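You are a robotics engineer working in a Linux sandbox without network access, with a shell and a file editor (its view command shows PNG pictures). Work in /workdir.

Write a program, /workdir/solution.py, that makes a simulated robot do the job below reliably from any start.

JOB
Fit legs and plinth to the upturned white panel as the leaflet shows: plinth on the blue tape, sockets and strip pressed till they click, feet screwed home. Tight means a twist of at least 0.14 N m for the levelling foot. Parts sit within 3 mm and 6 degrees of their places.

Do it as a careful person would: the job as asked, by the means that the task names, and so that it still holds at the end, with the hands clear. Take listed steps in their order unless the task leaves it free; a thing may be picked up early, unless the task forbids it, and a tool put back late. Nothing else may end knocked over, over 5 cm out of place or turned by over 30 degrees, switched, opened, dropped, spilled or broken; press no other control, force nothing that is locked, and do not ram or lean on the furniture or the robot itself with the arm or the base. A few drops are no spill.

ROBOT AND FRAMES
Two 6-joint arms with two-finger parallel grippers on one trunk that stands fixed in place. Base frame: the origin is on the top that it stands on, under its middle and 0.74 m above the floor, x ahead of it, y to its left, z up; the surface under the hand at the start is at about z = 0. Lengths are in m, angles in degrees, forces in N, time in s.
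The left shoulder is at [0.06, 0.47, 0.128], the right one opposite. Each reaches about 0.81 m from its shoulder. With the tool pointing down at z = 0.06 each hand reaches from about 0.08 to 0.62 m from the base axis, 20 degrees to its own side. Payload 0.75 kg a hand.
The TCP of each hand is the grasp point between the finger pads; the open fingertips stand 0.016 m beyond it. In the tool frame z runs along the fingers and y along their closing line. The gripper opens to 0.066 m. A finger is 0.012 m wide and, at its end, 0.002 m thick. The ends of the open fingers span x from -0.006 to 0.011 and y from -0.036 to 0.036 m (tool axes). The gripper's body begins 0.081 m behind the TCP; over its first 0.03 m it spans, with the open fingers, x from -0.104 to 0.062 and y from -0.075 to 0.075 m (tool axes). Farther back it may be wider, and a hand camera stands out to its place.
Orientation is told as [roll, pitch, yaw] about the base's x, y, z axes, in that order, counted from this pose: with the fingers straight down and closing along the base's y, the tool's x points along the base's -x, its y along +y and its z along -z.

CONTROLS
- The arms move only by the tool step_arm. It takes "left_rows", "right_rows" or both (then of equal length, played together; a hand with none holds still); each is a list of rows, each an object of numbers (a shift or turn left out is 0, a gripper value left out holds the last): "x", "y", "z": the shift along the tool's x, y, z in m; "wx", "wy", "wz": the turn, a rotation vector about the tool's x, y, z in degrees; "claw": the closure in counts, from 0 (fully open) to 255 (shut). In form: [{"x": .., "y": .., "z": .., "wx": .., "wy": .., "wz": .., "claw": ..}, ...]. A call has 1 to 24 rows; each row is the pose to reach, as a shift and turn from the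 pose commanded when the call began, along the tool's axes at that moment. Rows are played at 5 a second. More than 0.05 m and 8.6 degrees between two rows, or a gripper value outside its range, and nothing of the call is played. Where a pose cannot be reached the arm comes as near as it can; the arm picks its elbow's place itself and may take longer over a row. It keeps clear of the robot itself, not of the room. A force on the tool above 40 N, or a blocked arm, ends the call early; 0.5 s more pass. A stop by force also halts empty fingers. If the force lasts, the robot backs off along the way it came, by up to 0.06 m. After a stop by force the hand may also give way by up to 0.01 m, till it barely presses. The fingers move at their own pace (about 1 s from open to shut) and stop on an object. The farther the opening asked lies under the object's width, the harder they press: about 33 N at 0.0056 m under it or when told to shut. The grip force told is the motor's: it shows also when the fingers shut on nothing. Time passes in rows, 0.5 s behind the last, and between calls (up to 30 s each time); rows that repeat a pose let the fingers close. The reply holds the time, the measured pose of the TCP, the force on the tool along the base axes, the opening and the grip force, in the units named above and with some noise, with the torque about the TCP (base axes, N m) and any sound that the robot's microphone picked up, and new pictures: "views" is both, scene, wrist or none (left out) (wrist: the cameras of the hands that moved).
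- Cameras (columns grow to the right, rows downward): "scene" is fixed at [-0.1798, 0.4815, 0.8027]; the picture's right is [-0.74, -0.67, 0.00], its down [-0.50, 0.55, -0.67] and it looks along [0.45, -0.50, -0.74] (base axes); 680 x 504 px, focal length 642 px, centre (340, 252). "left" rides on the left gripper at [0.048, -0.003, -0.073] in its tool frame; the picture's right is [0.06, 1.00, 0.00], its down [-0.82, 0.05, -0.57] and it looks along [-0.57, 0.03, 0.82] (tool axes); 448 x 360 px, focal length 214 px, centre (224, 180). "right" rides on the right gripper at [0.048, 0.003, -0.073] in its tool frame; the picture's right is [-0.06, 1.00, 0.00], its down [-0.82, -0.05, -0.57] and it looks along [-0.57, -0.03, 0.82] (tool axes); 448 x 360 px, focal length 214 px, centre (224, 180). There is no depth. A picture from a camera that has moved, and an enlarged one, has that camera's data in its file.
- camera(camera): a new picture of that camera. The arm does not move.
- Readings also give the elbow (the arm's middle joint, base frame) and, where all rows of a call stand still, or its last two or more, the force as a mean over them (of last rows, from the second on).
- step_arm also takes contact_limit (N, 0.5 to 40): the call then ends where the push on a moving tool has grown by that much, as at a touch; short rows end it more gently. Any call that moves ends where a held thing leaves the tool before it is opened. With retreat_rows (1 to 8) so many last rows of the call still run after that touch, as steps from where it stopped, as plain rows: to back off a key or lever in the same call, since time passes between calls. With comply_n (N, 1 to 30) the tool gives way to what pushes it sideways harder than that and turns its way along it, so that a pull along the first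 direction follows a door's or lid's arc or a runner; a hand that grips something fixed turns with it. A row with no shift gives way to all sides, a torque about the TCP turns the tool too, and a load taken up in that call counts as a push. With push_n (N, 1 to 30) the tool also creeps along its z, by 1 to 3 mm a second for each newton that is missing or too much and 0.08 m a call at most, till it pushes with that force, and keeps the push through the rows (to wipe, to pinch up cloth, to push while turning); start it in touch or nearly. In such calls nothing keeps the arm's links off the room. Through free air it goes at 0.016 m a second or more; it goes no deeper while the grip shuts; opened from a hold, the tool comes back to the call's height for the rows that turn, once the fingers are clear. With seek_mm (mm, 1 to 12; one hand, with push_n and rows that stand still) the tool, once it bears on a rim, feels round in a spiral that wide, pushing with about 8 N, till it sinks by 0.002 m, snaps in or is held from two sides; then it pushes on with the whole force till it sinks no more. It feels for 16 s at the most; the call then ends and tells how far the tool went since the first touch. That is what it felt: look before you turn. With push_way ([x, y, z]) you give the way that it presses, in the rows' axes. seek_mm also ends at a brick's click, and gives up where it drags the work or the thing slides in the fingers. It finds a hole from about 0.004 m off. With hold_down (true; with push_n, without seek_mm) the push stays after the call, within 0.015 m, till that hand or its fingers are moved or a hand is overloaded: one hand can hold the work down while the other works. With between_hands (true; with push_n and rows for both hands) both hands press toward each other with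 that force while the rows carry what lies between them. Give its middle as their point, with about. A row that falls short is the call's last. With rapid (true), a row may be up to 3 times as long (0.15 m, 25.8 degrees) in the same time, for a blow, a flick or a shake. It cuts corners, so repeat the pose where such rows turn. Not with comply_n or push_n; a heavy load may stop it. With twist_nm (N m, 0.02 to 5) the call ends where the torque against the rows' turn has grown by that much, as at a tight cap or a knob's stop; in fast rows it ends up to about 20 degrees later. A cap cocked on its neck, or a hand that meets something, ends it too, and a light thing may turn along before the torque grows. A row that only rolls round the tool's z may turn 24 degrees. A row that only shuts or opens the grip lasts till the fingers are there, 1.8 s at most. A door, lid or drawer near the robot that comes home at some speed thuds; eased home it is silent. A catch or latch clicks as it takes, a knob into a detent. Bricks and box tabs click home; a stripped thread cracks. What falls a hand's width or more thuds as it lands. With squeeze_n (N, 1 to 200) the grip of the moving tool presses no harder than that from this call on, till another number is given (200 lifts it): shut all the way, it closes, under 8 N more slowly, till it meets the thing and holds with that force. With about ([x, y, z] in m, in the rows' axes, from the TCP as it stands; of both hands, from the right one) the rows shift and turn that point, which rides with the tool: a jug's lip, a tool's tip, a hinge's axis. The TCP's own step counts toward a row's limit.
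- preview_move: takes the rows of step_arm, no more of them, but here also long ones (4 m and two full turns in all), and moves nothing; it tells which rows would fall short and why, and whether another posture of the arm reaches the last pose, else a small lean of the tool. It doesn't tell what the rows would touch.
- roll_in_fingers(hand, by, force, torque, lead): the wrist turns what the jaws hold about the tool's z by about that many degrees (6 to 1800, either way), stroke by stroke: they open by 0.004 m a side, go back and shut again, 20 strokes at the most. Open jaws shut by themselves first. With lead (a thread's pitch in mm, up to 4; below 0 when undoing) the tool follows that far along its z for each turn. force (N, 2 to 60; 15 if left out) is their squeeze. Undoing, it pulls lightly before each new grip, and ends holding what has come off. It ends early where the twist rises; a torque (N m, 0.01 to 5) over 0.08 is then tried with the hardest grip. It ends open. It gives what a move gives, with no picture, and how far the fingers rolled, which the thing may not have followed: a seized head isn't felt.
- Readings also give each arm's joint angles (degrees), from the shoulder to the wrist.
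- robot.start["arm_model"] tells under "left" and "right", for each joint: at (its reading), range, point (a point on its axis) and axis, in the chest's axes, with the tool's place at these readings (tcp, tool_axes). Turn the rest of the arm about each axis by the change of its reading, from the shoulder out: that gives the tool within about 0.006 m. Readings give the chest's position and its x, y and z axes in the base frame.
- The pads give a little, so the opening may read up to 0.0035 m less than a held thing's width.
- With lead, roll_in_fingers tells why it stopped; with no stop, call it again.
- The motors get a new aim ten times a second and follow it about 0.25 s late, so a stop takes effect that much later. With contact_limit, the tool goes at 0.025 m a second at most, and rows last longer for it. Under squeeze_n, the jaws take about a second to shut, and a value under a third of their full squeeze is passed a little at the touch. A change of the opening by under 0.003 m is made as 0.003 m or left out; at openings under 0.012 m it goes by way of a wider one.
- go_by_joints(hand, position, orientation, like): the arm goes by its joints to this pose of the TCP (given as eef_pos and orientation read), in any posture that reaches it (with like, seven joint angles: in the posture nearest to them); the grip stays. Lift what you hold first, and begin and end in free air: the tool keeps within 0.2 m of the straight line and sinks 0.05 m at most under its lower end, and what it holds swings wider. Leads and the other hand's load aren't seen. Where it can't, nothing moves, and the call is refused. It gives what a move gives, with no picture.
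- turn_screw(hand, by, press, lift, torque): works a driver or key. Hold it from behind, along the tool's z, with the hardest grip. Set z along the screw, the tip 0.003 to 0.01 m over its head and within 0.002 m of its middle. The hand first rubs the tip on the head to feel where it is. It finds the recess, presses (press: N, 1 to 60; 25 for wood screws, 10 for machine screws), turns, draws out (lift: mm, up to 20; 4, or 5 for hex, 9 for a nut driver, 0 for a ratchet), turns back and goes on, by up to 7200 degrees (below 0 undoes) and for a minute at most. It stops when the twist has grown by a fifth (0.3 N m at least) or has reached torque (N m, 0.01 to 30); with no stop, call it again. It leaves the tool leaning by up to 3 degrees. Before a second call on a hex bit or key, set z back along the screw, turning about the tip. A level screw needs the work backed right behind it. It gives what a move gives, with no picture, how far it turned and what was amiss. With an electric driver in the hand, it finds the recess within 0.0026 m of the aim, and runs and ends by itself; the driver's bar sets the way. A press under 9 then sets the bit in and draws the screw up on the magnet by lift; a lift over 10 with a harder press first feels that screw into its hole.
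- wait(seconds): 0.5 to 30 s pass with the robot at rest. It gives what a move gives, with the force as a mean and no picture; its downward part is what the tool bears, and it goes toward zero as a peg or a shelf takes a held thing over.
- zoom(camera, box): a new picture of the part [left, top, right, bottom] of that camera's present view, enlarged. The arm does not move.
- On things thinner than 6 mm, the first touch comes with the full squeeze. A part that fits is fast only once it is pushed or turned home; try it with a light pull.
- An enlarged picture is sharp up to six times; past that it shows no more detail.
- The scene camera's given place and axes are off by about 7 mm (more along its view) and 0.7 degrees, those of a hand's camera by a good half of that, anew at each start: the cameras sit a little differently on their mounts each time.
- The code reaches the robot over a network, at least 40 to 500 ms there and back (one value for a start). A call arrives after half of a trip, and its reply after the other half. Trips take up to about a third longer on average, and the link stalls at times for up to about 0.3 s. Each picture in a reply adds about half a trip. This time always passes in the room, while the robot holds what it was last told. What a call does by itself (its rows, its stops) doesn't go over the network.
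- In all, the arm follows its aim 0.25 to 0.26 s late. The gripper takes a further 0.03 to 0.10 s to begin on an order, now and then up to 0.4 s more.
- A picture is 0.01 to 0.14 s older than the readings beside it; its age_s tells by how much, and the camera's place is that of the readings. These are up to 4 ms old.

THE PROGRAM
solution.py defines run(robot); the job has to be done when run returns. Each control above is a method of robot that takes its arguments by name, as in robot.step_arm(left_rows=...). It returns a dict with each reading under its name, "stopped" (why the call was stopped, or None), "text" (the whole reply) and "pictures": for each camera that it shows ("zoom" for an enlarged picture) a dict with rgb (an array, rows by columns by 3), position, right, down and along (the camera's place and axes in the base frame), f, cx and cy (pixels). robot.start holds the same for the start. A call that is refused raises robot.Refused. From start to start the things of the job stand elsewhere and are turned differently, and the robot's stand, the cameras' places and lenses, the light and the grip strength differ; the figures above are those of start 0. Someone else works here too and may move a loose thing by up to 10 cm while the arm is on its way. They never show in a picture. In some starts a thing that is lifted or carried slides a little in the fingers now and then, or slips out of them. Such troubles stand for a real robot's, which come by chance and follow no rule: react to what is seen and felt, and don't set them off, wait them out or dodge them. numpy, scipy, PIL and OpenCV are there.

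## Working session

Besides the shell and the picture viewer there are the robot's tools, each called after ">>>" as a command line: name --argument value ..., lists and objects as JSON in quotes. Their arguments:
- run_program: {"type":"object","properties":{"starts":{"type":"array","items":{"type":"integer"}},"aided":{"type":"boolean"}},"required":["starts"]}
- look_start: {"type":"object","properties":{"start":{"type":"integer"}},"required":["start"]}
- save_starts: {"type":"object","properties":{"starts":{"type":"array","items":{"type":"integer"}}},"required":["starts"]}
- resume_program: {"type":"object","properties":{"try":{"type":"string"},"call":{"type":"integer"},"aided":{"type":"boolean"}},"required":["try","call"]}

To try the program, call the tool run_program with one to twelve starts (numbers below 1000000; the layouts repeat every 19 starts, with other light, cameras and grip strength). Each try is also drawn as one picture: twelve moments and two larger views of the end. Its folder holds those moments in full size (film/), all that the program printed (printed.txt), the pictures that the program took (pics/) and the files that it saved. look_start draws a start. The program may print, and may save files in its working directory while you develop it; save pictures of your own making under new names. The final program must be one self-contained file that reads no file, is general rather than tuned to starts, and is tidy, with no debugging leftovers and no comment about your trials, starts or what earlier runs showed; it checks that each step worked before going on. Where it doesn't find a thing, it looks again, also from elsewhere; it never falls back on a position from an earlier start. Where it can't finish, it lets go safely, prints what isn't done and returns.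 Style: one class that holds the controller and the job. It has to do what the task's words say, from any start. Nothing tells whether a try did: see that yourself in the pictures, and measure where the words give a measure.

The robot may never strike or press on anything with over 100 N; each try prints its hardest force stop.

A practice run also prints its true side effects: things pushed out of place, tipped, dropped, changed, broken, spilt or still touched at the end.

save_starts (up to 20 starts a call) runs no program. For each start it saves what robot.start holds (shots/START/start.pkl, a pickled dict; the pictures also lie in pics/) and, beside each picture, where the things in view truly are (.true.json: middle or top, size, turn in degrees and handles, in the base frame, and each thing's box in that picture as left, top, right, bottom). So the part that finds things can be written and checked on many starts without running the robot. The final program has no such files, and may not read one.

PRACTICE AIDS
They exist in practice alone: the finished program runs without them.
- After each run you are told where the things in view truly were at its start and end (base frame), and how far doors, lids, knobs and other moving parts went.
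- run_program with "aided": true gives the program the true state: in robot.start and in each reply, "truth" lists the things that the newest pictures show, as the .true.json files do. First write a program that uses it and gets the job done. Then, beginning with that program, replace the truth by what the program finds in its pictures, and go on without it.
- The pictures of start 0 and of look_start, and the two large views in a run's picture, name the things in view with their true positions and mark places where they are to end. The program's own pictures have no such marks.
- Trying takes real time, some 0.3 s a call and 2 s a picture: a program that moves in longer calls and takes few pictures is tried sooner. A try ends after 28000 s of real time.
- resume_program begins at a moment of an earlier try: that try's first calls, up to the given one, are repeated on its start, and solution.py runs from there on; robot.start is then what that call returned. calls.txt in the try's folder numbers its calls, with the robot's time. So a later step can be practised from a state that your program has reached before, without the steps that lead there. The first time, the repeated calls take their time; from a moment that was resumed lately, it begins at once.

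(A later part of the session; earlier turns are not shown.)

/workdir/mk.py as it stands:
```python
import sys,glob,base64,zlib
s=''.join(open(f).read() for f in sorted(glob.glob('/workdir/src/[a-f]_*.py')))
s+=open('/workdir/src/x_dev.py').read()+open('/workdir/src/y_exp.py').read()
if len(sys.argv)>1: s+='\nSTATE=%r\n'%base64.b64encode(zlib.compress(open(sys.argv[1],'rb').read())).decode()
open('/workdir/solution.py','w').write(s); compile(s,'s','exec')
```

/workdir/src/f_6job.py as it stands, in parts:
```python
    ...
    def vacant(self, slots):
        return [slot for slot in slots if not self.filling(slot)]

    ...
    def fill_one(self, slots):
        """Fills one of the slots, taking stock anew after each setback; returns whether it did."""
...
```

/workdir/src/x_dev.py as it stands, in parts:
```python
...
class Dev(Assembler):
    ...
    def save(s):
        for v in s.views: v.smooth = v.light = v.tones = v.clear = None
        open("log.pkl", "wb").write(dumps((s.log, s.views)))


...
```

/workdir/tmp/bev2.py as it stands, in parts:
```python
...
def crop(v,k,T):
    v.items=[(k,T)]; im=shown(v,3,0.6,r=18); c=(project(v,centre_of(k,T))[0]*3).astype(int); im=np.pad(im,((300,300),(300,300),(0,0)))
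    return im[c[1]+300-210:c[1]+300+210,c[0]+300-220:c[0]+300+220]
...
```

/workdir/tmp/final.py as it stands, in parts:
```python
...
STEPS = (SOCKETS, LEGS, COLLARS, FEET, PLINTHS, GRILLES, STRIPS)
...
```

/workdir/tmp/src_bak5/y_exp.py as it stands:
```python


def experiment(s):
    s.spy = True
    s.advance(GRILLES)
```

```bash
cd /workdir && sed -n 1330,1560p solution.py
```

```text
        for rest in kind.rests:
            turns = np.arange(0, 360 / turns_alike(kind, rest), 30) * DEG + yaw
            for spot, turn in product(chosen, turns):
                T = pose(spot, rot(2, turn)) @ rest
                points = apply(T, kind.skin)
                level = abs(points[:, 2].min() - spot[2]) < MM
                points[:, 2] = spot[2] + MARGINS[1] * MM
                if level and np.abs(headroom(maps[1], points)).max() < MM:
                    poses.append(T)
        return np.array(poses).reshape(-1, 4, 4)

    def moves_for(self, part, slots, detour):
        """The first moves that take a part to one of the slots, by way of stopovers if detour."""
        kind, maps, arms = part.kind, self.maps(part), list(self.arms.values())
        lift = max(LIFT, slots[0].rise) if self.near_slot(part, slots, 0.1) else LIFT
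        targets = np.vstack([self.panel @ slot.place @ kind.symmetries for slot in slots])
        owners = [slot for slot in slots for _ in kind.symmetries]
        costs = np.array([grasp_costs(arm, kind, targets, slots[0].rise, maps) for arm in arms])
        if detour:
            stops = self.stopovers(kind, maps)
            there = np.array([grasp_costs(arm, kind, stops, LIFT, maps) for arm in arms])
            onward = costs.min(1)
            for _ in range(3):
                remaining = (there + onward[:, None]).min((0, 2))[:, None] + DETOUR_COST
                onward = np.minimum(onward, (there + remaining).min(1))
            costs = np.hstack([costs, there + remaining])
            targets, owners = np.vstack([targets, stops]), owners + [None] * len(stops)
        costs += 4 * np.linalg.norm(targets[:, :2, 3] - part.T[:2, 3], axis=1)[:, None]
        costs = costs + np.array([grasp_costs(arm, kind, part.T[None], lift, maps) for arm in arms])
        costs += np.random.default_rng(self.surveys).random((2, 1, len(kind.grasps))) * min(self.setbacks, 3)
        return [Record(cost=costs[a, t, g], arm=arms[a], part=part, grasp=kind.grasps[g], width=kind.widths[g],
                       lift=lift, target=targets[t], slot=owners[t], turn=kind.symmetries[t % len(kind.symmetries)])
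                for a, t, g in zip(*np.unravel_index(np.argsort(costs, axis=None)[:3], costs.shape))
                if np.isfinite(costs[a, t, g])]

    def next_move(self, slots):
        """The cheapest move toward filling one of the slots."""
        parts = [part for part in self.parts if part.kind is slots[0].kind and not part.slot]
        moves = [move for part in parts for move in self.moves_for(part, slots, False)]
        if not any(move.cost < DETOUR_COST for move in moves):
            moves = [move for part in parts for move in self.moves_for(part, slots, True)]
        return min(moves, key=lambda move: move.cost, default=None)

    # ------------------------------------------------------------ handling

    def neighbours(self, part):
        """The other parts that could hide some of this one."""
        return [(other.kind, other.T) for other in self.parts if other is not part
                and np.linalg.norm(other.T[:3, 3] - part.T[:3, 3]) < 0.08 + part.kind.radius + other.kind.radius]

    def open_to(self, arm, opening, **options):
        self.play(arm, [arm.aim] * 2, opening, **options)

    def reach_for(self, move):
        """Looks at a part from above it, and brings the open fingers round it."""
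        arm, part = move.arm, move.part
        self.make_way_for(arm)
        self.travel(arm, backed(part.T @ move.grasp, 40 * MM), opening=move.width + 2 * PLAY)
        found = examine([self.look(arm)], part.kind, part.T, self.neighbours(part), (4, 2.5, 1.5, 1), 12)
        if found.merit < 0.35 or found.T[:3, 2] @ part.T[:3, 2] < 0:
            raise RuntimeError("the %s is not where it was" % part.kind.name)
        part.T = found.T
        hold = part.T @ move.grasp
        try:
            self.glide(arm, backed(hold, 15 * MM), move.width + PLAY)
            self.align(arm, backed(hold, 15 * MM), PINCH, 2.5)
            self.glide(arm, hold, pace=6 * MM)
            self.align(arm, hold, PINCH, 1)
        except self.troubles:
            self.release(arm, move.width)
            raise

    def pick(self, move):
        """Takes a part and lifts it."""
        arm, part = move.arm, move.part
        self.reach_for(move)
        self.open_to(arm, 0, squeeze_n=200)
        if not -5 * MM < arm.width - move.width < 3 * MM:
            self.release(arm, move.width)
            self.forget(part)
            raise RuntimeError("the fingers missed the %s" % part.kind.name)
        arm.load, arm.grip, arm.origin = part, arm.width, part.T
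        arm.grasp = arm.taken = inv(part.T) @ self.tool(arm)
        self.glide(arm, lifted(self.tool(arm), move.lift), pace=8 * MM)

    def release(self, arm, width):
        """Opens the fingers a little and draws them back."""
        arm.load = None
        self.open_to(arm, width + PLAY)
        self.glide(arm, backed(self.tool(arm), 40 * MM))

    def held(self, arm):
        """Where the part in a hand is."""
        return self.tool(arm) @ inv(arm.grasp)

    def set_down(self, arm, target):
        """Lays the held part on a free spot or back in its holder; if it meets a rim, tries beside it."""
        part = arm.load
        self.travel(arm, lifted(target, LIFT) @ arm.grasp)
        self.check_grasp(arm, self.look(arm))
        for shift in TRIALS:
            hold = pose(np.r_[shift, 0] * MM) @ target @ arm.grasp
            self.glide(arm, lifted(hold, 19 * MM), pace=8 * MM)
            self.align(arm, lifted(hold, 19 * MM), PINCH, 0.8, part.kind.lever)
            self.glide(arm, lifted(hold, 4 * MM), pace=4 * MM)
            if self.height(arm, target) < 7.5 * MM:
                break
        self.sink(arm, self.held(arm)[2, 3] - target[2, 3] + 2 * MM)
        part.T = pose((self.held(arm) - target)[:3, 3] * [1, 1, 0]) @ target
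        self.release(arm, arm.grip)

    def check_grasp(self, arm, view, margin=0.12):
        """Measures how the part sits in the fingers: as it was taken, unless tipped or slid fits better by a margin."""
        def measure(shift, turn, reaches):
            covariance = moved_spread(arm.taken @ pose(PINCH), spread(shift, turn))
            return best_fit([view], arm.load.kind, view.tool @ inv(arm.taken), covariance, reaches)

        firm = measure((1, 0.5, 0.7), (0.4, 0.25, 0.7), (2, 1.2, 0.8))
        tipped = measure(0.5, (0.4, 5, 0.7), (4, 2, 1.2, 0.8))
        slid = measure((3, 0.5, 3), (0.7, 5, 1), (4, 3, 2, 1.2, 0.8))
        moved = slid if slid.support > tipped.support + 0.06 else tipped
        if moved.support > firm.support + margin:
            arm.grasp = arm.taken = inv(moved.T) @ view.tool
        else:
            arm.grasp = inv(firm.T) @ view.tool
        arm.load.T = view.tool @ inv(arm.grasp)

    # ------------------------------------------------------------ fitting

    def filling(self, slot):
        """The part that sits in a slot, if any."""
        return next((part for part in self.parts if part.slot is slot), None)

    def assembly(self):
        """The panel with the sockets fitted so far, as one solid."""
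        return union([(PANEL, np.eye(4))] + [(SOCKET, slot.place) for slot in SOCKETS if self.filling(slot)])

    def shift_panel(self, T):
        """Takes over where the panel lies on the table, with everything on it."""
        flat = lifted(upright(T), PANEL_TOP - T[2, 3])
        for part in self.parts:
            if part.slot:
                part.T = flat @ inv(self.panel) @ part.T
        self.panel = flat

    def check_panel(self, view, sigma, reaches):
        """Measures where the panel has slid to."""
        others = [(part.kind, part.T) for part in self.parts if not (part.slot and part.kind is SOCKET)]
        found = fit([view], self.assembly(), self.panel, sigma, reaches, others)
        if found.seen > 40 and found.support < 0.38:
            raise RuntimeError("the panel is not where it was")
        self.shift_panel(found.T)

    def sight(self, move, sigma, reaches):
        """Measures the held part, the panel and the host in one picture; returns where the part is to end."""
        view, slot = self.look(move.arm), move.slot
        if move.arm.load:
            self.check_grasp(move.arm, view)
        self.check_panel(view, sigma, reaches)
        base = self.panel
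        if slot.host:
            host = self.filling(slot.host)
            found = best_fit([view], host.kind, host.T, slot.host.slack, (2, 1.2, 0.8), self.neighbours(host), 4)
            if found.seen > 12 and found.support > 0.4:
                host.T = found.T
            base = host.T @ inv(slot.host.place)
        return lifted(upright(base @ lifted(slot.place, slot.depth)), -slot.depth) @ move.turn

    def approach(self, move, grasp):
        """Takes a hand over the slot and sights it, from beside it if a part there hides what it goes on."""
        arm, slot = move.arm, move.slot
        over, across = lifted(move.target, slot.rise) @ grasp, self.panel[:3, 1]
        across = across * np.sign(across @ (arm.shoulder - over[:3, 3]))
        asides = (30, -30, 15, -15, 0) if PLINTHS[0] is slot or PLINTHS[0] is slot.host else (0,)
        self.make_way_for(arm)
        self.travel(arm, *(pose(aside * MM * across) @ over for aside in asides),
                    opening=None if arm.load else FULL_OPENING, above=max(0.02, 0.062 + slot.depth - slot.rise))
        return self.sight(move, spread((3, 3, 0.5), (0.1, 0.1, 1)), (6, 4, 2.5, 1.5, 1))

    def height(self, arm, target):
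        """How far the held part is above where it is to end."""
        return self.held(arm)[2, 3] - target[2, 3]

    def dips(self, arm, mouth):
        """Whether the held part sinks into a mouth; on a rim the grille tips in the fingers, which a look shows."""
        def sunk(depth):
            self.sink(arm, self.height(arm, mouth) + depth * MM)
            return -self.height(arm, mouth) / MM

        if arm.load.kind is not GRILLE:
            return sunk(4) > 3 or sunk(7) > 3
        if sunk(4) > -1 and sunk(10) > 2:
            self.check_grasp(arm, self.look(arm), 0.05)
        return apply(inv(mouth) @ self.held(arm), box((-49, 49), (0,), (0,)) * MM)[:, 2].max() < -8 * MM

    def enter(self, move, target):
        """Starts the held part into its place; if it meets a rim, looks again and tries beside it."""
        arm, slot, aside = move.arm, move.slot, np.zeros(3)
        self.glide(arm, lifted(target, slot.depth + 5 * MM) @ arm.grasp, pace=8 * MM)
        for trial, shift in enumerate(TRIALS):
            if trial or slot.host is not PLINTHS[0]:
                target = self.sight(move, spread(0.7, 0.15), (2, 1.5, 1))
            mouth = lifted(target, slot.depth) @ pose(aside + 1.4 * slot.play * np.r_[shift, 0])
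            self.align(arm, mouth @ arm.grasp, inv(arm.grasp)[:3, 3], 0.2 + 0.25 * slot.play / MM,
                       slot.kind.lever, True)
            if self.dips(arm, mouth):
                return lifted(mouth, -slot.depth)
            tipped = diff(mouth, self.held(arm))[4]
            if slot.kind is GRILLE and abs(tipped) > 2 * DEG:
                aside[0] += 1.4 * MM * np.sign(tipped)
            self.sink(arm, self.height(arm, mouth) - 5 * MM - 60 * MM * abs(tipped))
        raise RuntimeError("the %s does not go in" % slot.kind.name)

    def hang(self, move, target):
        """Lowers the plinth outside the collars, leans it on their tongues, and starts its runners on them."""
        arm = move.arm

        def at(along, inward, height):
            return target @ pose(np.array([along, inward, height]) * MM) @ arm.grasp

        self.glide(arm, at(0, -3, move.slot.rise / MM), pace=8 * MM)
        for along, inward in ((0, 1.5), (0, 3), (3, 2), (-3, 2)):
            self.glide(arm, at(along, -3, 54), pace=8 * MM)
            self.align(arm, at(along, -3, 54), PINCH, 0.8, PLINTH.lever)
            for way in ((-3, 32), (inward, 31), (inward, 10)):
                self.glide(arm, at(along, *way), pace=4 * MM)
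            if self.height(arm, target) < 16 * MM:
                return target
            self.glide(arm, at(along, -3, 32), pace=6 * MM)
        self.glide(arm, at(0, -3, move.slot.rise / MM), pace=8 * MM)
        raise RuntimeError("the plinth does not go on the collars")
```

```bash
cd /workdir && ls -la src tmp/*.py | awk '{print $5,$9}' | tr '\n' ' '; echo; cat src/x_dev.py; echo ------; cat src/y_exp.py | head -60; echo -----; grep -n "#DEV" src/*.py | cut -c1-220
```

```text
95015 tmp/all.py 1232 tmp/bev.py 823 tmp/bev2.py 654 tmp/cal.py 3965 tmp/dim.py 1557 tmp/dl.py 7276 tmp/e1.py 5049 tmp/e2.py 29633 tmp/e3.py 135 tmp/ed.py 2575 tmp/ev.py 1265 tmp/ev2.py 4326 tmp/f1.py 3521 tmp/f2.py 2823 tmp/f3.py 92232 tmp/final.py 92232 tmp/final_v1.py 647 tmp/grid.py 513 tmp/j.py 1498 tmp/kin1.py 4431 tmp/kin2.py 2126 tmp/lib.py 887 tmp/mont.py 614 tmp/ms.py 2303 tmp/pf.py 1977 tmp/pfit.py 1142 tmp/plot.py 706 tmp/r1.py 387 tmp/r2.py 322 tmp/r3.py 1361 tmp/r4.py 890 tmp/t.py 877 tmp/t1.py 1178 tmp/t10.py 1454 tmp/t11.py 873 tmp/t12.py 738 tmp/t13.py 1513 tmp/t14.py 992 tmp/t15.py 1282 tmp/t16.py 1634 tmp/t17.py 440 tmp/t18.py 1011 tmp/t19.py 486 tmp/t2.py 1524 tmp/t20.py 691 tmp/t3.py 1562 tmp/t4.py 261 tmp/t5.py 653 tmp/t6.py 1568 tmp/t7.py 728 tmp/t7b.py 414 tmp/t8.py 1288 tmp/t9.py 565 tmp/util.py 208 tmp/v.py 5174 tmp/vis0.py 34 tmp/y_exp_work.py 3346 tmp/y_fit1.py 2255 tmp/y_twist.py       4096 . 4096 .. 7084 a_geo.py 7222 b_parts.py 19165 c_vis.py 4132 d_arm.py 5892 d_hand.py 1656 e_class.py 10731 f_0move.py 5369 f_1cal.py 6428 f_2search.py 4054 f_3plan.py 4590 f_4pick.py 13253 f_5fit.py 5512 f_6job.py 5141 x_dev.py 34 y_exp.py 


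import pickle, base64, zlib, traceback, time, io
np.set_printoptions(precision=1, suppress=True, linewidth=200)
U = np.array([1e3, 1e3, 1e3, 1 / DEG, 1 / DEG, 1 / DEG])
SHARED = {k.name: k for k in KINDS}
SHARED.update({"slot%d_%d" % (i, j): s for i, st in enumerate(STEPS) for j, s in enumerate(st)}, panel=PANEL)


def dumps(x):
    f = io.BytesIO(); p = pickle.Pickler(f); ids = {id(v): k for k, v in SHARED.items()}
    p.persistent_id = lambda o: ids.get(id(o)); p.dump(x); return f.getvalue()


def loads(b):
    u = pickle.Unpickler(io.BytesIO(b)); u.persistent_load = SHARED.get; return u.load()


class Counter:
    def __init__(s, robot, n):
        s._r, s.n, s.start, s.Refused = robot, n, robot.start, robot.Refused

    def __getattr__(s, name):
        def f(**k):
            s.n += 1
            return getattr(s._r, name)(**k)
        return f


class Dev(Assembler):
    def __init__(s, robot, state=None):
        if state:
            s.__dict__.update(loads(zlib.decompress(base64.b64decode(state))))
            s.robot = Counter(robot, s.n); s.troubles = (RuntimeError, ValueError, robot.Refused)
            for k, v in dict(clicked=False, unsure=False, surveys=1, setbacks=0).items(): s.__dict__.setdefault(k, v)
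            if "left_eef_pos" in robot.start: s.read(robot.start)
        else:
            Assembler.__init__(s, Counter(robot, 0))
        s.log, s.views, s.reply, s.truth = [], [], robot.start, {}

    def note(s, what, **k):
        out = []
        for a, v in k.items():
            if isinstance(v, np.ndarray): v = v * U if v.shape == (6,) else v
            elif isinstance(v, float): v = round(v * 1000, 1) if a in ("width", "h", "gap") else round(v, 2)
            out.append("%s=%s" % (a, v))
        with open("notes.txt", "a") as f: print("[%d %.0fs] %s" % (s.robot.n, s.reply.get("time", 0) or 0, what), *out, file=f)

    def call(s, control, **k):
        stop = Assembler.call(s, control, **k); r = s.reply
        extra = [l for l in r["text"].split("\n") if not l.startswith(("left_", "right_", "time", "chest", "left joints", "right joints"))]
        extra = [l for l in extra if not l.startswith("stops so far")]
        if control == "camera":
            s.truth.update({t["name"]: t for t in r.get("truth") or [] if "centre" in t})
            return stop
        if stop or extra: s.note(control, stop=stop, text=extra)
        s.log.append((s.robot.n, control, k, {a: v for a, v in r.items() if a not in ("pictures", "text", "truth")}, {h: (a.q, a.aim) for h, a in s.arms.items()}))
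        return stop

    def make_view(s, arm, picture):
        v = Assembler.make_view(s, arm, picture); v.n = s.robot.n
        v.state = (getattr(s, "panel", None), [(p.kind, p.T, p.slot) for p in s.parts], arm.load and arm.load.kind, arm.grasp)
        s.views.append(v); return v

    def align(s, arm, goal, point, tol, *a, **k):
        n = s.robot.n
        miss = Assembler.align(s, arm, goal, point, tol, *a, **k)
        if tol < 1: s.note("align", miss=float(miss * 1000), nudges=s.robot.n - n)
        return miss

    def rep(s, w, arm, target):
        s.note(w, at=diff(target, s.held(arm)), F=arm.force, width=arm.width)
        if getattr(s, "spy", False) and arm.load.kind is GRILLE:
            t = {x["name"]: x for x in s.robot.camera(camera="scene").get("truth") or []}
            g, p = t.get("vent grille"), t.get("notched green plinth")
            if g and p:
                s.note("   true", rel=((np.array(g["centre"]) - p["centre"]) @ s.panel[:3, :3] + [0, 3.75e-3, -20.5e-3]) * 1000,
                       mine=((s.held(arm) - s.panel @ GRILLES[0].place)[:3, 3] + 22.5e-3 * (s.held(arm)[:3, 2] - UP)) @ s.panel[:3, :3] * 1000,
                       plinth=(np.array(p["centre"]) - (s.panel @ PLINTHS[0].place)[:3, 3]) @ s.panel[:3, :3] * 1000 - [0, 3.75, 44], tilt=g["tilt"], yaw=g["yaw"] - p["yaw"])

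    def checkpoint(s):
        s.n = s.robot.n
        d = {k: v for k, v in s.__dict__.items() if k not in ("troubles", "robot", "log", "views", "reply", "truth", "found")}
        open("state_%04d.pkl" % s.n, "wb").write(dumps(d)); s.note("checkpoint")
        s.save()

    def review(s, views):
        for part in s.parts:
            place = s.panel @ part.slot.place
            if part.kind in (PLINTH, GRILLE, STRIP, COLLAR):
                f = best_fit(views, part.kind, place, 4 * part.slot.slack, (3, 2, 1.2, 0.8), s.neighbours(part), 4)
                s.note("review " + part.kind.name, support=f.support, n=f.seen, off=diff(place, f.T))
        P = s.truth.get("slim unit floor panel")
        for name, t in s.truth.items():
            if P and ("plinth" in name and "collar" not in name or "grille" in name):
                s.note("true " + name, rel=(np.array(t["centre"]) - P["centre"]) @ s.panel[:3, :3] * 1000)

    def save(s):
        for v in s.views: v.smooth = v.light = v.tones = v.clear = None
        open("log.pkl", "wb").write(dumps((s.log, s.views)))


def run(robot):
    s = Dev(robot, globals().get("STATE"))
    try:
        experiment(s)
    except Exception:
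        print(traceback.format_exc())
    s.save()
------


def experiment(s):
    s.work()
-----
src/f_0move.py:95:                return miss #DEV
src/f_2search.py:45:        self.note("track", support=found.support, n=found.seen, off=diff(self.panel, found.T)) #DEV
src/f_2search.py:65:        self.note("parts", n=len(self.parts), p=" ".join("%s %.2f" % (p.kind.name, p.merit) for p in self.parts if not p.slot)) #DEV
src/f_4pick.py:18:        self.note("pick look", merit=found.merit, moved=diff(part.T, found.T)) #DEV
src/f_4pick.py:37:        self.note("gripped", width=arm.width, miss=diff(part.T @ move.grasp, self.tool(arm))) #DEV
src/f_4pick.py:66:            self.rep("set down", arm, target) #DEV
src/f_4pick.py:83:        self.note("grasp", firm=firm.support, n=firm.seen, d=diff(arm.taken, inv(firm.T) @ view.tool), tipped=tipped.support, t=diff(arm.taken, inv(tipped.T) @ view.tool)[4] / DEG, slid=slid.support, e=
src/f_4pick.py:89:        view.items = [(arm.load.kind, arm.load.T)] #DEV
src/f_5fit.py:24:        self.note("panel", support=found.support, n=found.seen, off=diff(self.panel, found.T)) #DEV
src/f_5fit.py:25:        view.items = getattr(view, "items", []) + [(self.assembly(), found.T)] #DEV
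src/f_5fit.py:43:            view.items.append((host.kind, found.T)) #DEV
src/f_5fit.py:44:            self.note("hostraw", off=diff(self.panel @ slot.host.place, found.T)) #DEV
src/f_5fit.py:45:            self.note("host", support=found.support, n=found.seen, off=diff(self.panel @ lifted(slot.place, slot.depth), base @ lifted(slot.place, slot.depth))) #DEV
src/f_5fit.py:67:            self.rep("sunk", arm, mouth) #DEV
src/f_5fit.py:86:            self.rep("hover", arm, target) #DEV
src/f_5fit.py:108:                self.rep("hang", arm, target) #DEV
src/f_5fit.py:126:            self.rep("press %d" % force, arm, arm.load.T) #DEV
src/f_5fit.py:165:            self.note("tighten", q=float(arm.q[5] / DEG), twist=twists[-1], M=self.reply[arm.name + "_torque"][2], F=arm.force, width=arm.width) #DEV
src/f_5fit.py:172:        self.note("turning", arm=move.arm.name, stroke=move.stroke / DEG, lean=float(np.arccos(-(foot.T @ move.grasp)[2, 2].clip(-1, 1)) / DEG)) #DEV
src/f_5fit.py:180:            self.note("turned", left=(running - turn) / DEG, lag=float((arm.aim - arm.q)[5] / DEG), F=arm.force, width=arm.width, at=(self.tool(arm) - foot.T @ move.grasp)[:3, 3] * 1000) #DEV
src/f_5fit.py:205:        view.items.append((part.kind, found.T)) #DEV
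src/f_5fit.py:206:        self.note("sits", support=found.support, n=found.seen, off=diff(self.panel @ slot.place, found.T)) #DEV
src/f_5fit.py:224:        self.rep("down", arm, target) #DEV
src/f_5fit.py:225:        part.T = target #DEV
src/f_6job.py:20:        self.note("MOVE " + move.part.kind.name, cost=float(move.cost), arm=move.arm.name, at=move.part.T[:3, 3] * 1000, to=move.target[:3, 3] * 1000, stop=move.slot is None) #DEV
src/f_6job.py:47:                    self.checkpoint() #DEV
src/f_6job.py:49:                self.checkpoint() #DEV
src/f_6job.py:52:                self.note("SETBACK", why=traceback.format_exc()[-600:]) #DEV
src/f_6job.py:54:                self.checkpoint() #DEV
src/f_6job.py:57:            if self.setbacks > 5: break #DEV
src/f_6job.py:66:        self.review(views) #DEV
src/f_6job.py:83:            self.note("shifted", miss=diff(pose(shift) @ hold @ pose(foot_line), self.tool(arm) @ pose(foot_line)), F=arm.force) #DEV
src/f_6job.py:98:                self.note("SETBACK", why=traceback.format_exc()[-600:]) #DEV
```

```bash
cd /workdir && grep -n "^def \|^[A-Z_, ]* = " solution.py | sed -n 1,110p | cut -c1-130 | tr '\n' ';' | cut -c1-5000; echo; grep -n "FOOT" solution.py | cut -c1-170; sed -n '/^def examine/,/^# ---.*arms/p' solution.py
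```

```text
15:MM = 1e-3;16:DEG = np.pi / 180;17:UP = np.array([0.0, 0.0, 1.0]);22:def rot(axis, angle):;26:    R = np.zeros(angle.shape + (3, 3));33:def pose(position=(0, 0, 0), R=np.eye(3)):;35:    T = np.zeros(np.broadcast_shapes(position.shape[:-1], R.shape[:-2]) + (4, 4));40:def inv(T):;41:    R = np.swapaxes(T[..., :3, :3], -1, -2);45:def apply(T, points):;49:def bump(T, step):;54:def diff(A, B):;56:    D = inv(A) @ B;60:def lifted(T, height):;64:def backed(T, distance):;69:def upright(T):;74:def spread(shift, turn):;79:def moved_spread(T, sigma):;81:    R = T[:3, :3];86:def unit(v):;92:def box(xs, ys, zs):;96:def lathe(profile, centre=(0, 0), sides=16):;103:def frame(profile):;109:def stroke(a, b, step, normal=UP, depth=0.0, smooth=False, rounding=0.0):;117:def circle(centre, radius, z, depth=0.0, sides=12):;123:def solid(blocks, marks=(), step=2.5, rounding=0.0):;152:def union(placed):;159:def hidden(shape, T, eye, points, margin=0.0):;172:def top_height(shape, T, spots, margin=0.0):;176:        P = P @ inv(T);186:PANEL_TOP, TRAY_TOP = 18 * MM, 22 * MM;187:CORNERS = [(x, y) for y in (-70, 70) for x in (-90, 90)];190:def panel_shape():;197:def socket_shape():;203:def leg_shape():;208:def collar_shape():;215:def foot_shape():;221:def plinth_shape():;232:def grille_shape():;238:def strip_shape():;245:def kind_of_part(name, shape, tone, count, order, tilts, sunk=None, dark=None):;261:def make_part(kind, T, merit=0.0):;266:def finger_blocks(width):;274:def finger_outline(width):;284:PANEL = panel_shape();285:RIM = np.array([(x * (132 + d), y * (110 + d) + 9, 0) for d in (-40, -6, 6) for t in np.linspace(-0.95, 0.95, 10);287:RIM_WHITE = np.repeat([0.5, 1, -1], len(RIM) // 3);288:SOCKET = kind_of_part("socket", socket_shape(), "black", 4, 2,;290:LEG = kind_of_part("leg",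 leg_shape(), "grey", 4, 4, [(0, 0), (0, 90), (0, 180)], dark=75 * UP[None]);291:COLLAR = kind_of_part("collar", collar_shape(), "red", 2, 1,;293:FOOT = kind_of_part("foot", foot_shape(), "black", 4, 24, [(0, 0), (0, 46), (0, 90), (0, 180)], sunk=16);294:PLINTH = kind_of_part("plinth", plinth_shape(), "green", 1, 1, [(0, 0), (0, 90), (0, -90), (0, 180)],;296:GRILLE = kind_of_part("grille", grille_shape(), "grey", 1, 2, [(0, 0), (0, 90), (0, 180)]);297:STRIP = kind_of_part("strip", strip_shape(), "grey", 1, 2, [(0, 0), (0, 90), (0, 144)], sunk=-11.5);298:KINDS = (PLINTH, STRIP, GRILLE, COLLAR, LEG, SOCKET, FOOT);301:def make_slots(kind, places, depth, play, slack, hosts=(None,) * 4, clicks=False, rise=0):;313:SOCKETS = make_slots(SOCKET, [(x, y, 0) for x, y in CORNERS], 10, 1.5, spread(0.3, 0.3), clicks=True);314:LEGS = make_slots(LEG, [(x, y, 8) for x, y in CORNERS], 20, 1.5, spread(0.3, 0.8));315:COLLARS = make_slots(COLLAR, [(x, y, 28) for x, y in CORNERS[:2]], 55, 0.6, spread(0.5, 1), LEGS);316:FEET = make_slots(FOOT, [(x, y, 83) for x, y in CORNERS], 16, 1.5, spread(0.7, 0.8), LEGS);317:PLINTHS = make_slots(PLINTH, [(0, -110, 0)], 46, 2, spread((0.7, 0.7, 0.3), (0.8, 0.1, 0.4)), rise=102);318:GRILLES = make_slots(GRILLE, [(0, -110, 42)], 46, 0.6, spread(0.8, 0.6), PLINTHS);319:STRIPS = make_slots(STRIP, [(0, -110, 81)], 7, 0.6, spread(0.8, 0.4), PLINTHS, clicks=True);320:THREAD, PITCH, FREE_TURNS, TWIST = 9 * MM, 3 * MM, 2.96, 0.3;321:TRIALS = [(0, 0), (0, 0), (0, 1), (0, -1), (1, 0), (-1, 0), (1, 1), (-1, -1), (-1, 1), (1, -1), (0, 2), (0, -2)];322:STEPS = (SOCKETS, LEGS, COLLARS, FEET, PLINTHS, GRILLES, STRIPS);327:def develop(view, rgb):;334:def project(view, points):;340:def sample(image, pixels, outside=0):;347:def find_edges(view, shape, T, reach, others):;387:def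 fit(views, shape, prior, sigma, reaches, others=(), start=None):;392:    T = prior if start is None else start;404:                J = np.c_[lever, np.cross(m.points, lever)];411:            T = bump(T, np.linalg.solve(info + stiffness, pull - stiffness @ diff(prior, T)));415:def best_fit(views, shape, prior, covariance, reaches, others=(), tries=8):;423:def colours(rgb):;429:def colour_scale(views):;438:def tone_map(view, tone):;455:def finger_mask(view):;468:def whiteness(view, poses):;475:def planar_steps(reach, step, turns):;484:CELL, LAYER, GOOD_FIT = 3 * MM, 4 * MM, 0.68;485:TONES = ("edge", "black", "grey", "red", "green", "wood", "white", "table");488:def edge_map(view):;496:def gather(views):;517:def patches(grid, mask, least):;525:def find_furniture(grid, panel):;542:def top_points(shape, R, count=40):;550:def tone_points(kind, T):;559:def turns_alike(kind, rest):;564:def propose(grid, kind, free, floor):;598:def coverage(views, kind, T):;608:def hole_votes(views, T):;620:def resting_spread(kind, T, shift, tilt):;627:def centre_of(kind, T):;631:def examine(views, kind, T, others=(), reaches=(4, 3, 2, 1.2), tries=0, tilt=0.4):;646:def best_part(parts):;650:def polish(views, part, others):;672:def overlap(first, second):;684:JOINTS = [0, 1, 3, 4, 5, 6];685:FLIP = np.diag([-1.0, 1.0, -1.0]);686:FLANGE = rot(1, np.pi / 2);687:STIFFNESS = np.array([43, 250, 227, 10, 37, 13]);69

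293:FOOT = kind_of_part("foot", foot_shape(), "black", 4, 24, [(0, 0), (0, 46), (0, 90), (0, 180)], sunk=16)
298:KINDS = (PLINTH, STRIP, GRILLE, COLLAR, LEG, SOCKET, FOOT)
316:FEET = make_slots(FOOT, [(x, y, 83) for x, y in CORNERS], 16, 1.5, spread(0.7, 0.8), LEGS)
825:add_grasps(FOOT, [((0, 0, 11), rot(2, yaw * DEG)[0], 42, 0) for yaw in range(0, 180, 30)], 9 * MM * UP)
1255:        hints += [make_part(slot.kind, lifted(self.panel @ slot.place, THREAD * (slot.kind is FOOT))) for slot in slots]
1590:                    return Record(arm=arm, part=foot, grasp=inv(foot.T) @ tools[0], width=FOOT.widths[0],
1607:        while arm.q[5] < end and arm.width > FOOT.widths[0] - 4 * MM and not tight:
1659:        if part.kind is FOOT:
1684:            if slot and part.kind is FOOT:
def examine(views, kind, T, others=(), reaches=(4, 3, 2, 1.2), tries=0, tilt=0.4):
    """Fits a guessed resting pose to the nearest pictures that show it, and rates it."""
    centre = centre_of(kind, T)
    views = [view for view in views if len(views) == 1
             or sample(view.clear, project(view, apply(T, kind.corners))[0]).mean() > 0.4]
    views = sorted(views, key=lambda view: np.linalg.norm(view.T[:3, 3] - centre))[:5]
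    if not views:
        return make_part(kind, T)
    found = best_fit(views, kind, T, resting_spread(kind, T, reaches[0], tilt), reaches, others, tries)
    if kind is LEG:
        found.T = max((found.T, found.T @ pose(75 * MM * UP, FLIP)), key=lambda end: hole_votes(views, end))
    merit = found.support * min(1, found.seen / 40) + 0.3 * min(0, coverage(views, kind, found.T) - 0.5)
    return make_part(kind, found.T, merit + 0.08 * (found.T[2, 2] > 0.95))


def best_part(parts):
    return max(parts, key=lambda part: part.merit, default=None)


def polish(views, part, others):
    """Tries a found part turned end for end and slid along its length.

    One that fits badly is also tried on its other sides, if it is long, and lying aslant.
    """
    kind, long = part.kind, part.kind.radius > 0.05
    if long and part.merit < GOOD_FIT:
        spot = upright(pose(centre_of(kind, part.T) * [1, 1, 0], part.T[:3, :3]))
        part = best_part([part] + [examine(views, kind, spot @ pose((0, aside * MM, height)) @ rest, others)
                                   for aside, height, rest in product(range(-8, 9, 4), (0, TRAY_TOP), kind.rests)])
    centre = pose(apply(part.T, kind.middle[None] * UP)[0])
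    turns = (0, np.pi) if turns_alike(kind, part.T) == 1 else (0,)
    slides = np.linspace(-0.2, 0.2, 11) * kind.radius if long else (0,)
    best = best_part(examine(views, kind, centre @ pose(R=rot(2, turn)) @ inv(centre) @ part.T @ pose((slide, 0, 0)),
                             others) for turn, slide in product(turns, slides))
    best = examine(views, kind, best.T, others, tries=8)
    if best.merit < GOOD_FIT:
        aslant = examine(views, kind, best.T, others, (6, 4, 3, 2, 1.2), 16, tilt=10)
        return aslant if aslant.merit > best.merit + 0.08 else best
    return best


def overlap(first, second):
    """Whether two parts would fill the same room."""
    for a, b in ((first, second), (second, first)):
        points = apply(inv(b.T) @ a.T, a.kind.edges[::3, :3] * 0.8 + a.kind.middle * 0.2)
        low, high = b.kind.corners.min(0), b.kind.corners.max(0)
        if ((points > low) & (points < high)).all(1).mean() > 0.08:
            return True
    return False


# ---------------------------------------------------------------- arms
```

```bash
cd /workdir && sed -n 213,221p solution.py; sed -n 245,260p solution.py; sed -n 423,453p solution.py; sed -n 550,630p solution.py; awk '$1>=462 && $1<=492' runs/036_start71/calls.txt | tr '\n' ';'; python3 - <<'E'
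from PIL import Image, ImageDraw
W=Image.new('RGB',(1600,800))
for i,(n,b) in enumerate(((521,(130,20,330,220)),(524,(130,40,330,240)),(531,(130,40,330,240)),(539,(130,40,330,240)),(581,None),(585,None),(587,None),(591,(130,30,330,230)))):
    im=Image.open('runs/036_start71/pics/%d_right.png'%n).convert('RGB')
    im=(im.crop(b) if b else im).resize((400,400),Image.LANCZOS).point(lambda v:255*(v/255)**0.7)
    ImageDraw.Draw(im).text((4,4),str(n),fill='red'); W.paste(im,(400*(i%4),400*(i//4)))
W.save('tmp/b.png')
E
```

```text
def foot_shape():
    """Origin under the head, where the stem begins."""
    return solid([lathe([(19.5, 0), (20.9, 1.5), (20.9, 12.5), (19.5, 14)], sides=24),
                  lathe([(4.8, -16), (6, -14.5), (6, 0)], sides=12)], step=3)


def plinth_shape():
def kind_of_part(name, shape, tone, count, order, tilts, sunk=None, dark=None):
    """Adds to a shape how it looks, how many there are, its symmetry and how it can lie.

    tilts are (axis, degrees) of the ways it lies on a flat top; sunk is how deep (mm) it
    stands upright in the tray's holes; dark are black spots (mm) that tell which way round it is.
    """
    turns = [rot(axis, angle * DEG) for axis, angle in tilts]
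    shape.rests = [pose(-np.r_[R[:2] @ shape.middle, (shape.corners @ R[2]).min()], R) for R in turns]
    if sunk is not None:
        shape.rests.append(lifted(shape.rests[0], -sunk * MM))
    shape.name, shape.tone, shape.count, shape.dark = name, tone, count, dark
    shape.lever = 0.002 if order > 4 else 0.7 * shape.corners[:, 0].max()
    shape.symmetries = pose(R=rot(2, np.arange(order) * 2 * np.pi / order))
    return shape


def colours(rgb):
    """Warmth, greenness and brightness of pixels."""
    r, g, b = np.moveaxis(np.log(rgb + 12.0), -1, 0)
    return np.stack([r - b, g - (r + b) / 2, rgb.mean(-1)], -1)


def colour_scale(views):
    """A camera's colours of the blue table and of the wood, which stand in for a grey card."""
    pixels = colours(np.vstack([view.smooth[view.clear > 0][::7] for view in views]))
    pixels = pixels[(pixels[:, 2] > 50) & (np.abs(pixels[:, 1]) < 0.2)]
    cold, warm = np.percentile(pixels[:, 0], (12, 90))
    return (np.median(pixels[pixels[:, 0] < 0.75 * cold + 0.25 * warm], axis=0),
            np.median(pixels[pixels[:, 0] > 0.25 * cold + 0.75 * warm], axis=0))


def tone_map(view, tone):
    """+1 where the picture has that tone, -1 where it has not, 0 where it cannot tell."""
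    if not view.tones:
        table, wood = view.arm.colours
        warm, green, level = np.moveaxis(colours(view.smooth) - (table + wood) * [0.5, 0.5, 0], -1, 0)
        glaring, washed_out = view.smooth[..., ::2].max(2) > 240, view.smooth.min(2) > 230
        gain = ~washed_out * 2 / (wood[0] - table[0])
        warm, green, level = warm * gain, green * gain + 0.1, level / wood[2]
        leafy = (green > np.where(glaring, 0.3, 0.14)) & (level > 0.25) & (warm > -0.4) & (warm < 2 * green)
        plain = (np.abs(warm) < 0.55) & ~leafy
        view.tones = dict(
            black=plain & (level < 0.58) | (level < 0.25), grey=plain & (level > 0.6), green=leafy,
            white=plain & (level > 0.85), red=(warm > 1.1) & (green < -0.5),
            wood=(warm > 0.55) & (warm < 1.9) & (green > -0.15) & ~leafy, table=warm < -0.55)
    return (2 * view.tones[tone].astype(np.int8) - 1) * view.clear.astype(np.int8)

def tone_points(kind, T):
    """Points of a part by the tone that they have: its own on its upper side, black on its dark spots."""
    points = top_points(kind, T[:3, :3]) + T[:3, 3]
    if kind.dark is None or T[2, 2] < 0.7:
        return [(kind.tone, points)]
    dark = apply(T, kind.dark * MM)
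    return [(kind.tone, points[np.linalg.norm(points[:, None] - dark, axis=2).min(1) > 9 * MM]), ("black", dark)]


def turns_alike(kind, rest):
    """How many turns about the vertical leave a resting part looking the same."""
    return sum(np.allclose(rest[2, :3] @ S[:3, :3], rest[2, :3], atol=0.02) for S in kind.symmetries)


def propose(grid, kind, free, floor):
    """Likely resting poses of a kind of part over the free cells, the best first.

    floor is the height of what a part would lie on at each cell.
    """
    pad, (nx, ny) = int(kind.radius / CELL) + 2, grid.cells.shape[:2]
    maps = {tone: np.pad(grid.votes[tone], ((0, 0), (pad, pad), (pad, pad)))
            for tone in (kind.tone, "black", "edge")}
    proposals = []
    for rest, height in product(kind.rests, (0, 0.02)):
        borne = cv2.dilate(np.uint8(np.abs(floor - height) < 0.01), np.ones((9, 9)))
        edges = kind.edges[kind.edges[:, 10] == 0]
        probes = apply(rest, edges[:, :3] + (edges[:, 9:10] + 0.5 * MM) * edges[:, 6:9])
        edges = apply(rest, edges[~hidden(kind, rest, 0.25 * UP, probes), :3])
        toned = tone_points(kind, rest)
        cues = [(tone, points[:25], 0.5 / len(toned)) for tone, points in toned]
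        cues.append(("edge", edges[::len(edges) // 45 + 1], 1.0))
        yaws = np.arange(0, 2 * np.pi / turns_alike(kind, rest), min(12 * DEG, 5 * MM / kind.radius))
        poses = pose(height * UP, rot(2, yaws))
        scores = np.zeros((len(poses), nx, ny), np.int16)
        for score, T in zip(scores, poses):
            for tone, points, share in cues:
                total, votes = np.zeros_like(score), maps[tone]
                for i, j, k in np.rint(apply(T, points) / [CELL, CELL, LAYER]).astype(int):
                    total += votes[min(max(k, 0), len(votes) - 1), pad + i:pad + i + nx, pad + j:pad + j + ny]
                score += np.int16(10 * share * total / len(points))
        showing = floor + 8 * MM < height + apply(rest, kind.corners)[:, 2].max()
        best = (scores.max(0) / 1000 - 0.25 * (borne == 0)) * (free & showing)
        for i, j in np.argwhere((best == cv2.dilate(best, np.ones((9, 9)))) & (best > 0)):
            proposals.append((best[i, j], pose(np.r_[grid.cells[i, j], 0])
                              @ poses[scores[:, i, j].argmax()] @ rest))
    return [T for _, T in sorted(proposals, key=lambda proposal: -proposal[0])]


def coverage(views, kind, T):
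    """How well the part has its tones in the pictures, from -1 to 1."""
    shares = []
    for tone, points in tone_points(kind, T)[:1 if kind is LEG else 2]:
        votes = np.concatenate([sample(tone_map(view, tone), project(view, points)[0])
                                * ~hidden(kind, T, view.T[:3, 3], points, -1.5 * MM) for view in views])
        shares.append(votes.sum() / (np.abs(votes).sum() + 0.1 * len(points)))
    return min(shares)


def hole_votes(views, T):
    """How many pictures show a hole darker than its rim in the top of a leg at T, less those that show none."""
    points = apply(T, np.vstack([lathe([(3, 75)], sides=4), box((-8.5, 8.5), (-8.5, 8.5), (75,))]) * MM)
    votes = 0
    for view in views:
        pixels = project(view, points)[0]
        if unit(view.T[:3, 3] - points[0]) @ T[:3, 2] > 0.4 and sample(view.clear, pixels).all():
            levels = sample(view.smooth[..., 1], pixels)
            votes += 1 if levels[:4].min() < 0.65 * np.median(levels[4:]) else -1
    return votes


def resting_spread(kind, T, shift, tilt):
    """Covariance of the pose of a lying part, uncertain by shift (mm) along the top and by tilt (degrees)."""
    axes = np.kron(np.eye(2), T[:3, :3])
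    sigma = spread((shift, shift, 2.5), (tilt, tilt, min(10, 1.5 * shift * MM / kind.radius / DEG)))
    return axes.T @ np.diag(sigma ** 2) @ axes


def centre_of(kind, T):
    return apply(T, kind.middle[None])[..., 0, :]


462 867.4 s step_arm;463 867.6 s camera;464 872.2 s step_arm;465 875.5 s step_arm;466 875.7 s camera;467 877.8 s step_arm;468 879.7 s step_arm;469 881.1 s step_arm;470 883.5 s step_arm;471 888.0 s step_arm;472 888.2 s camera;473 891.8 s step_arm;474 892.0 s camera;475 894.2 s step_arm;476 895.5 s step_arm;477 896.8 s step_arm;478 899.5 s step_arm;479 901.6 s step_arm;480 903.9 s step_arm;481 904.1 s camera;482 905.6 s step_arm;483 906.9 s step_arm;484 909.7 s step_arm;485 911.4 s step_arm;486 912.7 s step_arm;487 915.0 s step_arm;488 918.3 s step_arm;489 918.5 s camera;490 919.6 s go_by_joints;491 920.5 s go_by_joints;492 925.6 s step_arm;
```

View /workdir/tmp/b.png

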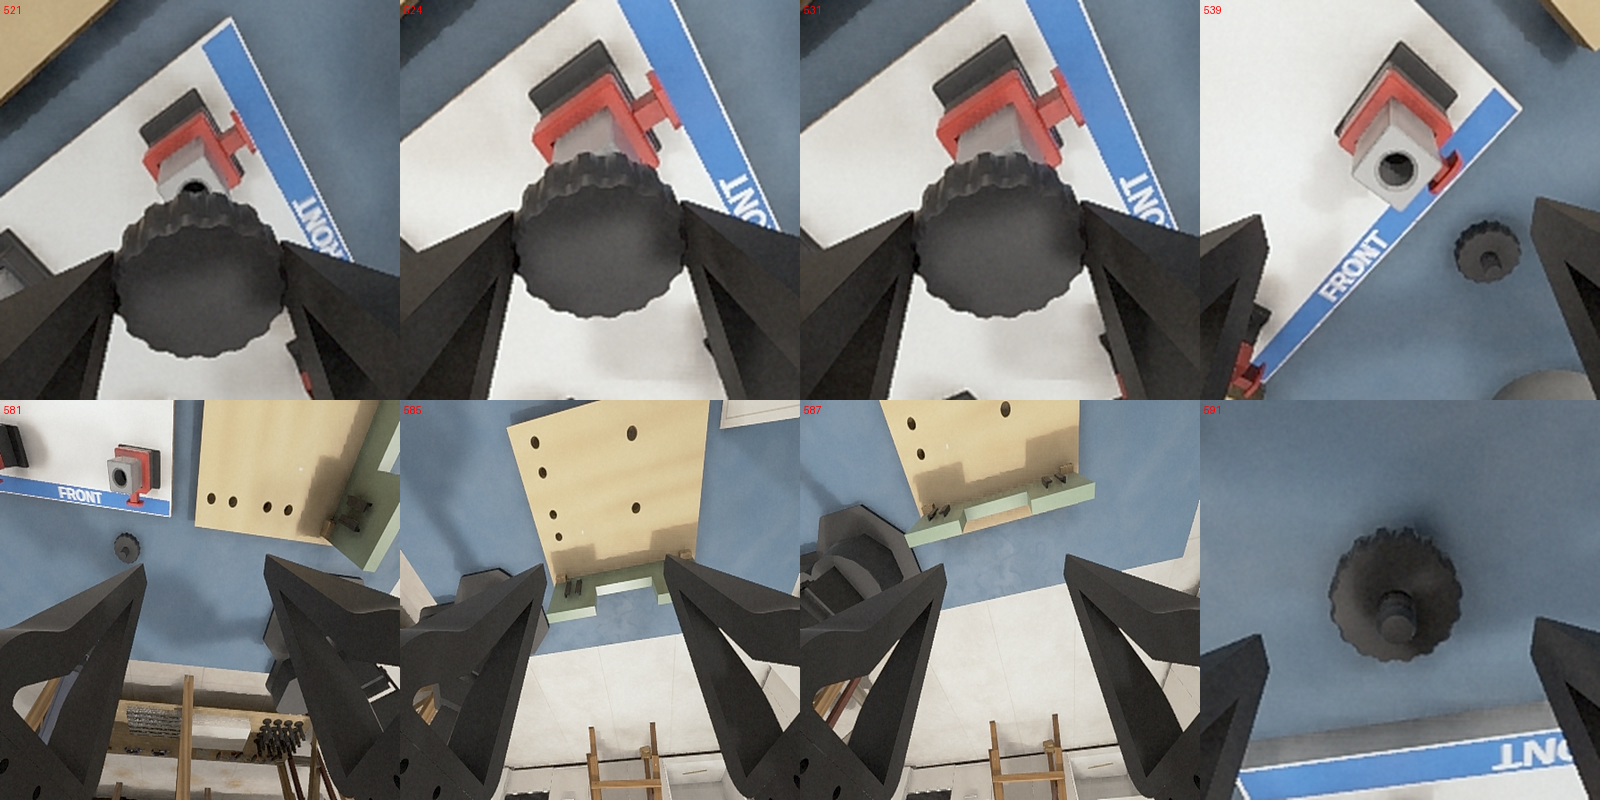

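```bash
cd /workdir && cp -r src tmp/src_v1 && cat > src/y_exp.py <<'E'


def experiment(s):
    for step in STEPS[:4]:
        while s.vacant(step) and s.fill_one(s.vacant(step)):
            pass
E
sed -i 's/if self.setbacks > 5: break #DEV/if self.setbacks > getattr(self, "most", 5): break #DEV/' src/f_6job.py
sed -i 's/^def experiment(s):/def experiment(s):\n    s.most = 1/' src/y_exp.py
python3 mk.py; sed -n 38,60p src/f_6job.py; cat tmp/lib.py | head -50
```

```text
        self.setbacks = 0
        for _ in range(PATIENCE):
            try:
                if self.unsure:
                    self.free_hands()
                    self.take_stock(slots)
                    if len(self.parts) < sum(kind.count for kind in KINDS):
                        self.take_stock(slots)
                    self.unsure = False
                    self.checkpoint() #DEV
                self.advance(slots)
                self.checkpoint() #DEV
            except self.troubles as setback:
                print("Setback:", setback)
                self.note("SETBACK", why=traceback.format_exc()[-600:]) #DEV
                self.unsure, self.setbacks = True, self.setbacks + 1
                self.checkpoint() #DEV
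            if len(self.vacant(slots)) < len(slots):
                return True
            if self.setbacks > getattr(self, "most", 5): break #DEV
        return False

    def plinth_offset(self):
import sys,pickle,glob,json,time,os
from PIL import Image
open('/workdir/tmp/all.py','w').write(''.join(open(f).read() for f in sorted(glob.glob('/workdir/src/[a-f]_*.py')))); exec(compile(open('/workdir/tmp/all.py').read(),'/workdir/tmp/all.py','exec'))
np.set_printoptions(precision=2,suppress=True,linewidth=180)
def campose(p): return pose(p['position'],Rotation.from_matrix(np.c_[p['right'],p['down'],p['along']]).as_matrix())
def mkview(p,T=None):
    v=Record(T=campose(p) if T is None else T,f=p['f'],centre=np.array([p['cx'],p['cy']])-0.5,rgb=p['rgb'],smooth=cv2.GaussianBlur(p['rgb'].astype(np.float32),(0,0),0.7),clear=np.pad(np.ones((p['rgb'].shape[0]-6,p['rgb'].shape[1]-6),np.uint8),3)); develop(v,p['rgb']); return v
def loadpic(path):
    p=json.load(open(path[:-4]+'.json')); p['rgb']=np.array(Image.open(path).convert('RGB')); return p
def toolpose(r,h): return pose(r[h+'_eef_pos'],Rotation.from_euler('xyz',r[h+'_orientation'],degrees=True).as_matrix()@np.diag([-1.,1,-1]))
def draw(v,items,scale=2,gamma=1.0,r=12):
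    im=cv2.resize((255*(getattr(v,'rgb',v.smooth)/255.)**gamma).astype(np.uint8),None,fx=scale,fy=scale,interpolation=cv2.INTER_CUBIC)
    for k,(shape,T) in enumerate(items):
        m=find_edges(v,shape,T,0.001,[it for j,it in enumerate(items) if j!=k])
        if m is None: continue
        for q in project(v,apply(T,m.points))[0]:
            cv2.circle(im,tuple(((q+0.5)*scale*16-8).astype(int)),r,(0,255,0),-1,cv2.LINE_AA,4)
    return im
def tile(ims,cols,out='tmp/a.png'):
    ims=list(ims)
    while len(ims)%cols: ims.append(0*ims[0])
    Image.fromarray(np.vstack([np.hstack(ims[i:i+cols]) for i in range(0,len(ims),cols)])).save(out)

def survey(k,run='013'):
    st,sc,log=pickle.load(open(f'runs/{run}_start{k}/log.pkl','rb')); A=Assembler(Record(start=st)); views=[]
    for h,r,c in log: A.read(r); views.append(A.make_view(A.arms[h],c['pictures'][h]))
    truth={}
    for t in [t for x in [st,sc]+[c for h,r,c in log] for t in (x.get('truth') or [])]:
        if 'centre' in t: truth[(t['name'],tuple(np.round(t['centre'],2)))]=t
    return A,views,list(truth.values())
```

>>> run_program --starts '[71]' --aided true

```text
start 71: the program ran to its end; ended at 1121 s after 601 calls; force stops 0; side effects: none; picture: runs/037_start71/film.png
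truly, at the start (base frame, m): slim unit floor panel middle [0.338, -0.026, 0.009], turned -91.0 degrees; square leg middle [0.309, 0.172, 0.06], turned -89.0 degrees; square leg middle [0.315, -0.232, 0.06], turned -90.0 degrees; square leg middle [0.308, 0.256, 0.06], turned -89.0 degrees; square leg middle [0.315, -0.316, 0.06], turned -90.0 degrees; red plinth collar middle [0.458, -0.232, 0.031], turned -90.0 degrees; red plinth collar middle [0.458, -0.316, 0.031], turned -90.0 degrees; notched green plinth middle [0.35, -0.406, 0.066], turned 0.0 degrees; vent grille middle [0.453, 0.215, 0.045], turned -89.0 degrees; leg socket middle [0.239, 0.171, 0.031], turned -89.0 degrees; levelling foot middle [0.379, 0.172, 0.021], turned -89.0 degrees; leg socket middle [0.245, -0.232, 0.031], turned -90.0 degrees; levelling foot middle [0.385, -0.232, 0.021], turned -90.0 degrees; leg socket middle [0.238, 0.255, 0.031], turned -89.0 degrees; levelling foot middle [0.378, 0.256, 0.021], turned -89.0 degrees; leg socket middle [0.168, -0.302, 0.019], turned -93.0 degrees
truly, at the end (base frame, m): slim unit floor panel middle [0.336, -0.026, 0.009], turned -91.0 degrees; square leg middle [0.267, 0.064, 0.064], turned -92.0 degrees; square leg middle [0.265, -0.116, 0.064], turned -2.0 degrees; square leg middle [0.406, 0.063, 0.064], turned 179.0 degrees; square leg middle [0.405, -0.117, 0.064], turned -2.0 degrees; red plinth collar middle [0.258, -0.116, 0.055], turned -92.0 degrees; red plinth collar middle [0.26, 0.064, 0.055], turned -92.0 degrees; notched green plinth middle [0.35, -0.406, 0.066], turned 0.0 degrees; vent grille middle [0.453, 0.215, 0.045], turned -89.0 degrees; leg socket middle [0.267, 0.064, 0.027], turned -90.0 degrees; levelling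 foot middle [0.406, 0.063, 0.1], turned -114.0 degrees; leg socket middle [0.265, -0.116, 0.027], turned -91.0 degrees; levelling foot middle [0.405, -0.117, 0.1], turned -65.0 degrees; leg socket middle [0.407, 0.063, 0.027], turned -91.0 degrees; levelling foot middle [0.267, 0.064, 0.101], turned -106.0 degrees; leg socket middle [0.405, -0.117, 0.027], turned -90.0 degrees
```

```bash
cd /workdir && cat > solution.py <<'E'
def run(robot):
    def show(r, tag):
        print(tag, {k: r[k] for k in r if k.startswith("right_") and k[6:] in ("eef_pos", "orientation", "contact_force", "grip_width")})
        for t in r.get("truth") or []:
            if "centre" in t and abs(t["centre"][0] - 0.26) < 0.04 and abs(t["centre"][1] + 0.11) < 0.04:
                print("   ", t["name"], t["centre"], t.get("tilt"), t.get("yaw"))
    show(robot.start, "start")
    show(robot.wait(seconds=0.5), "wait")
    show(robot.camera(camera="right"), "cam")
    show(robot.camera(camera="scene"), "scene")
    robot.zoom(camera="right", box=[130, 40, 330, 240])
    robot.go_by_joints(hand="left", position=[0.24, 0.0, 0.15], orientation=[-55, 0, 0])
    show(robot.camera(camera="left"), "left")
E
```

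```text
(no output)
```

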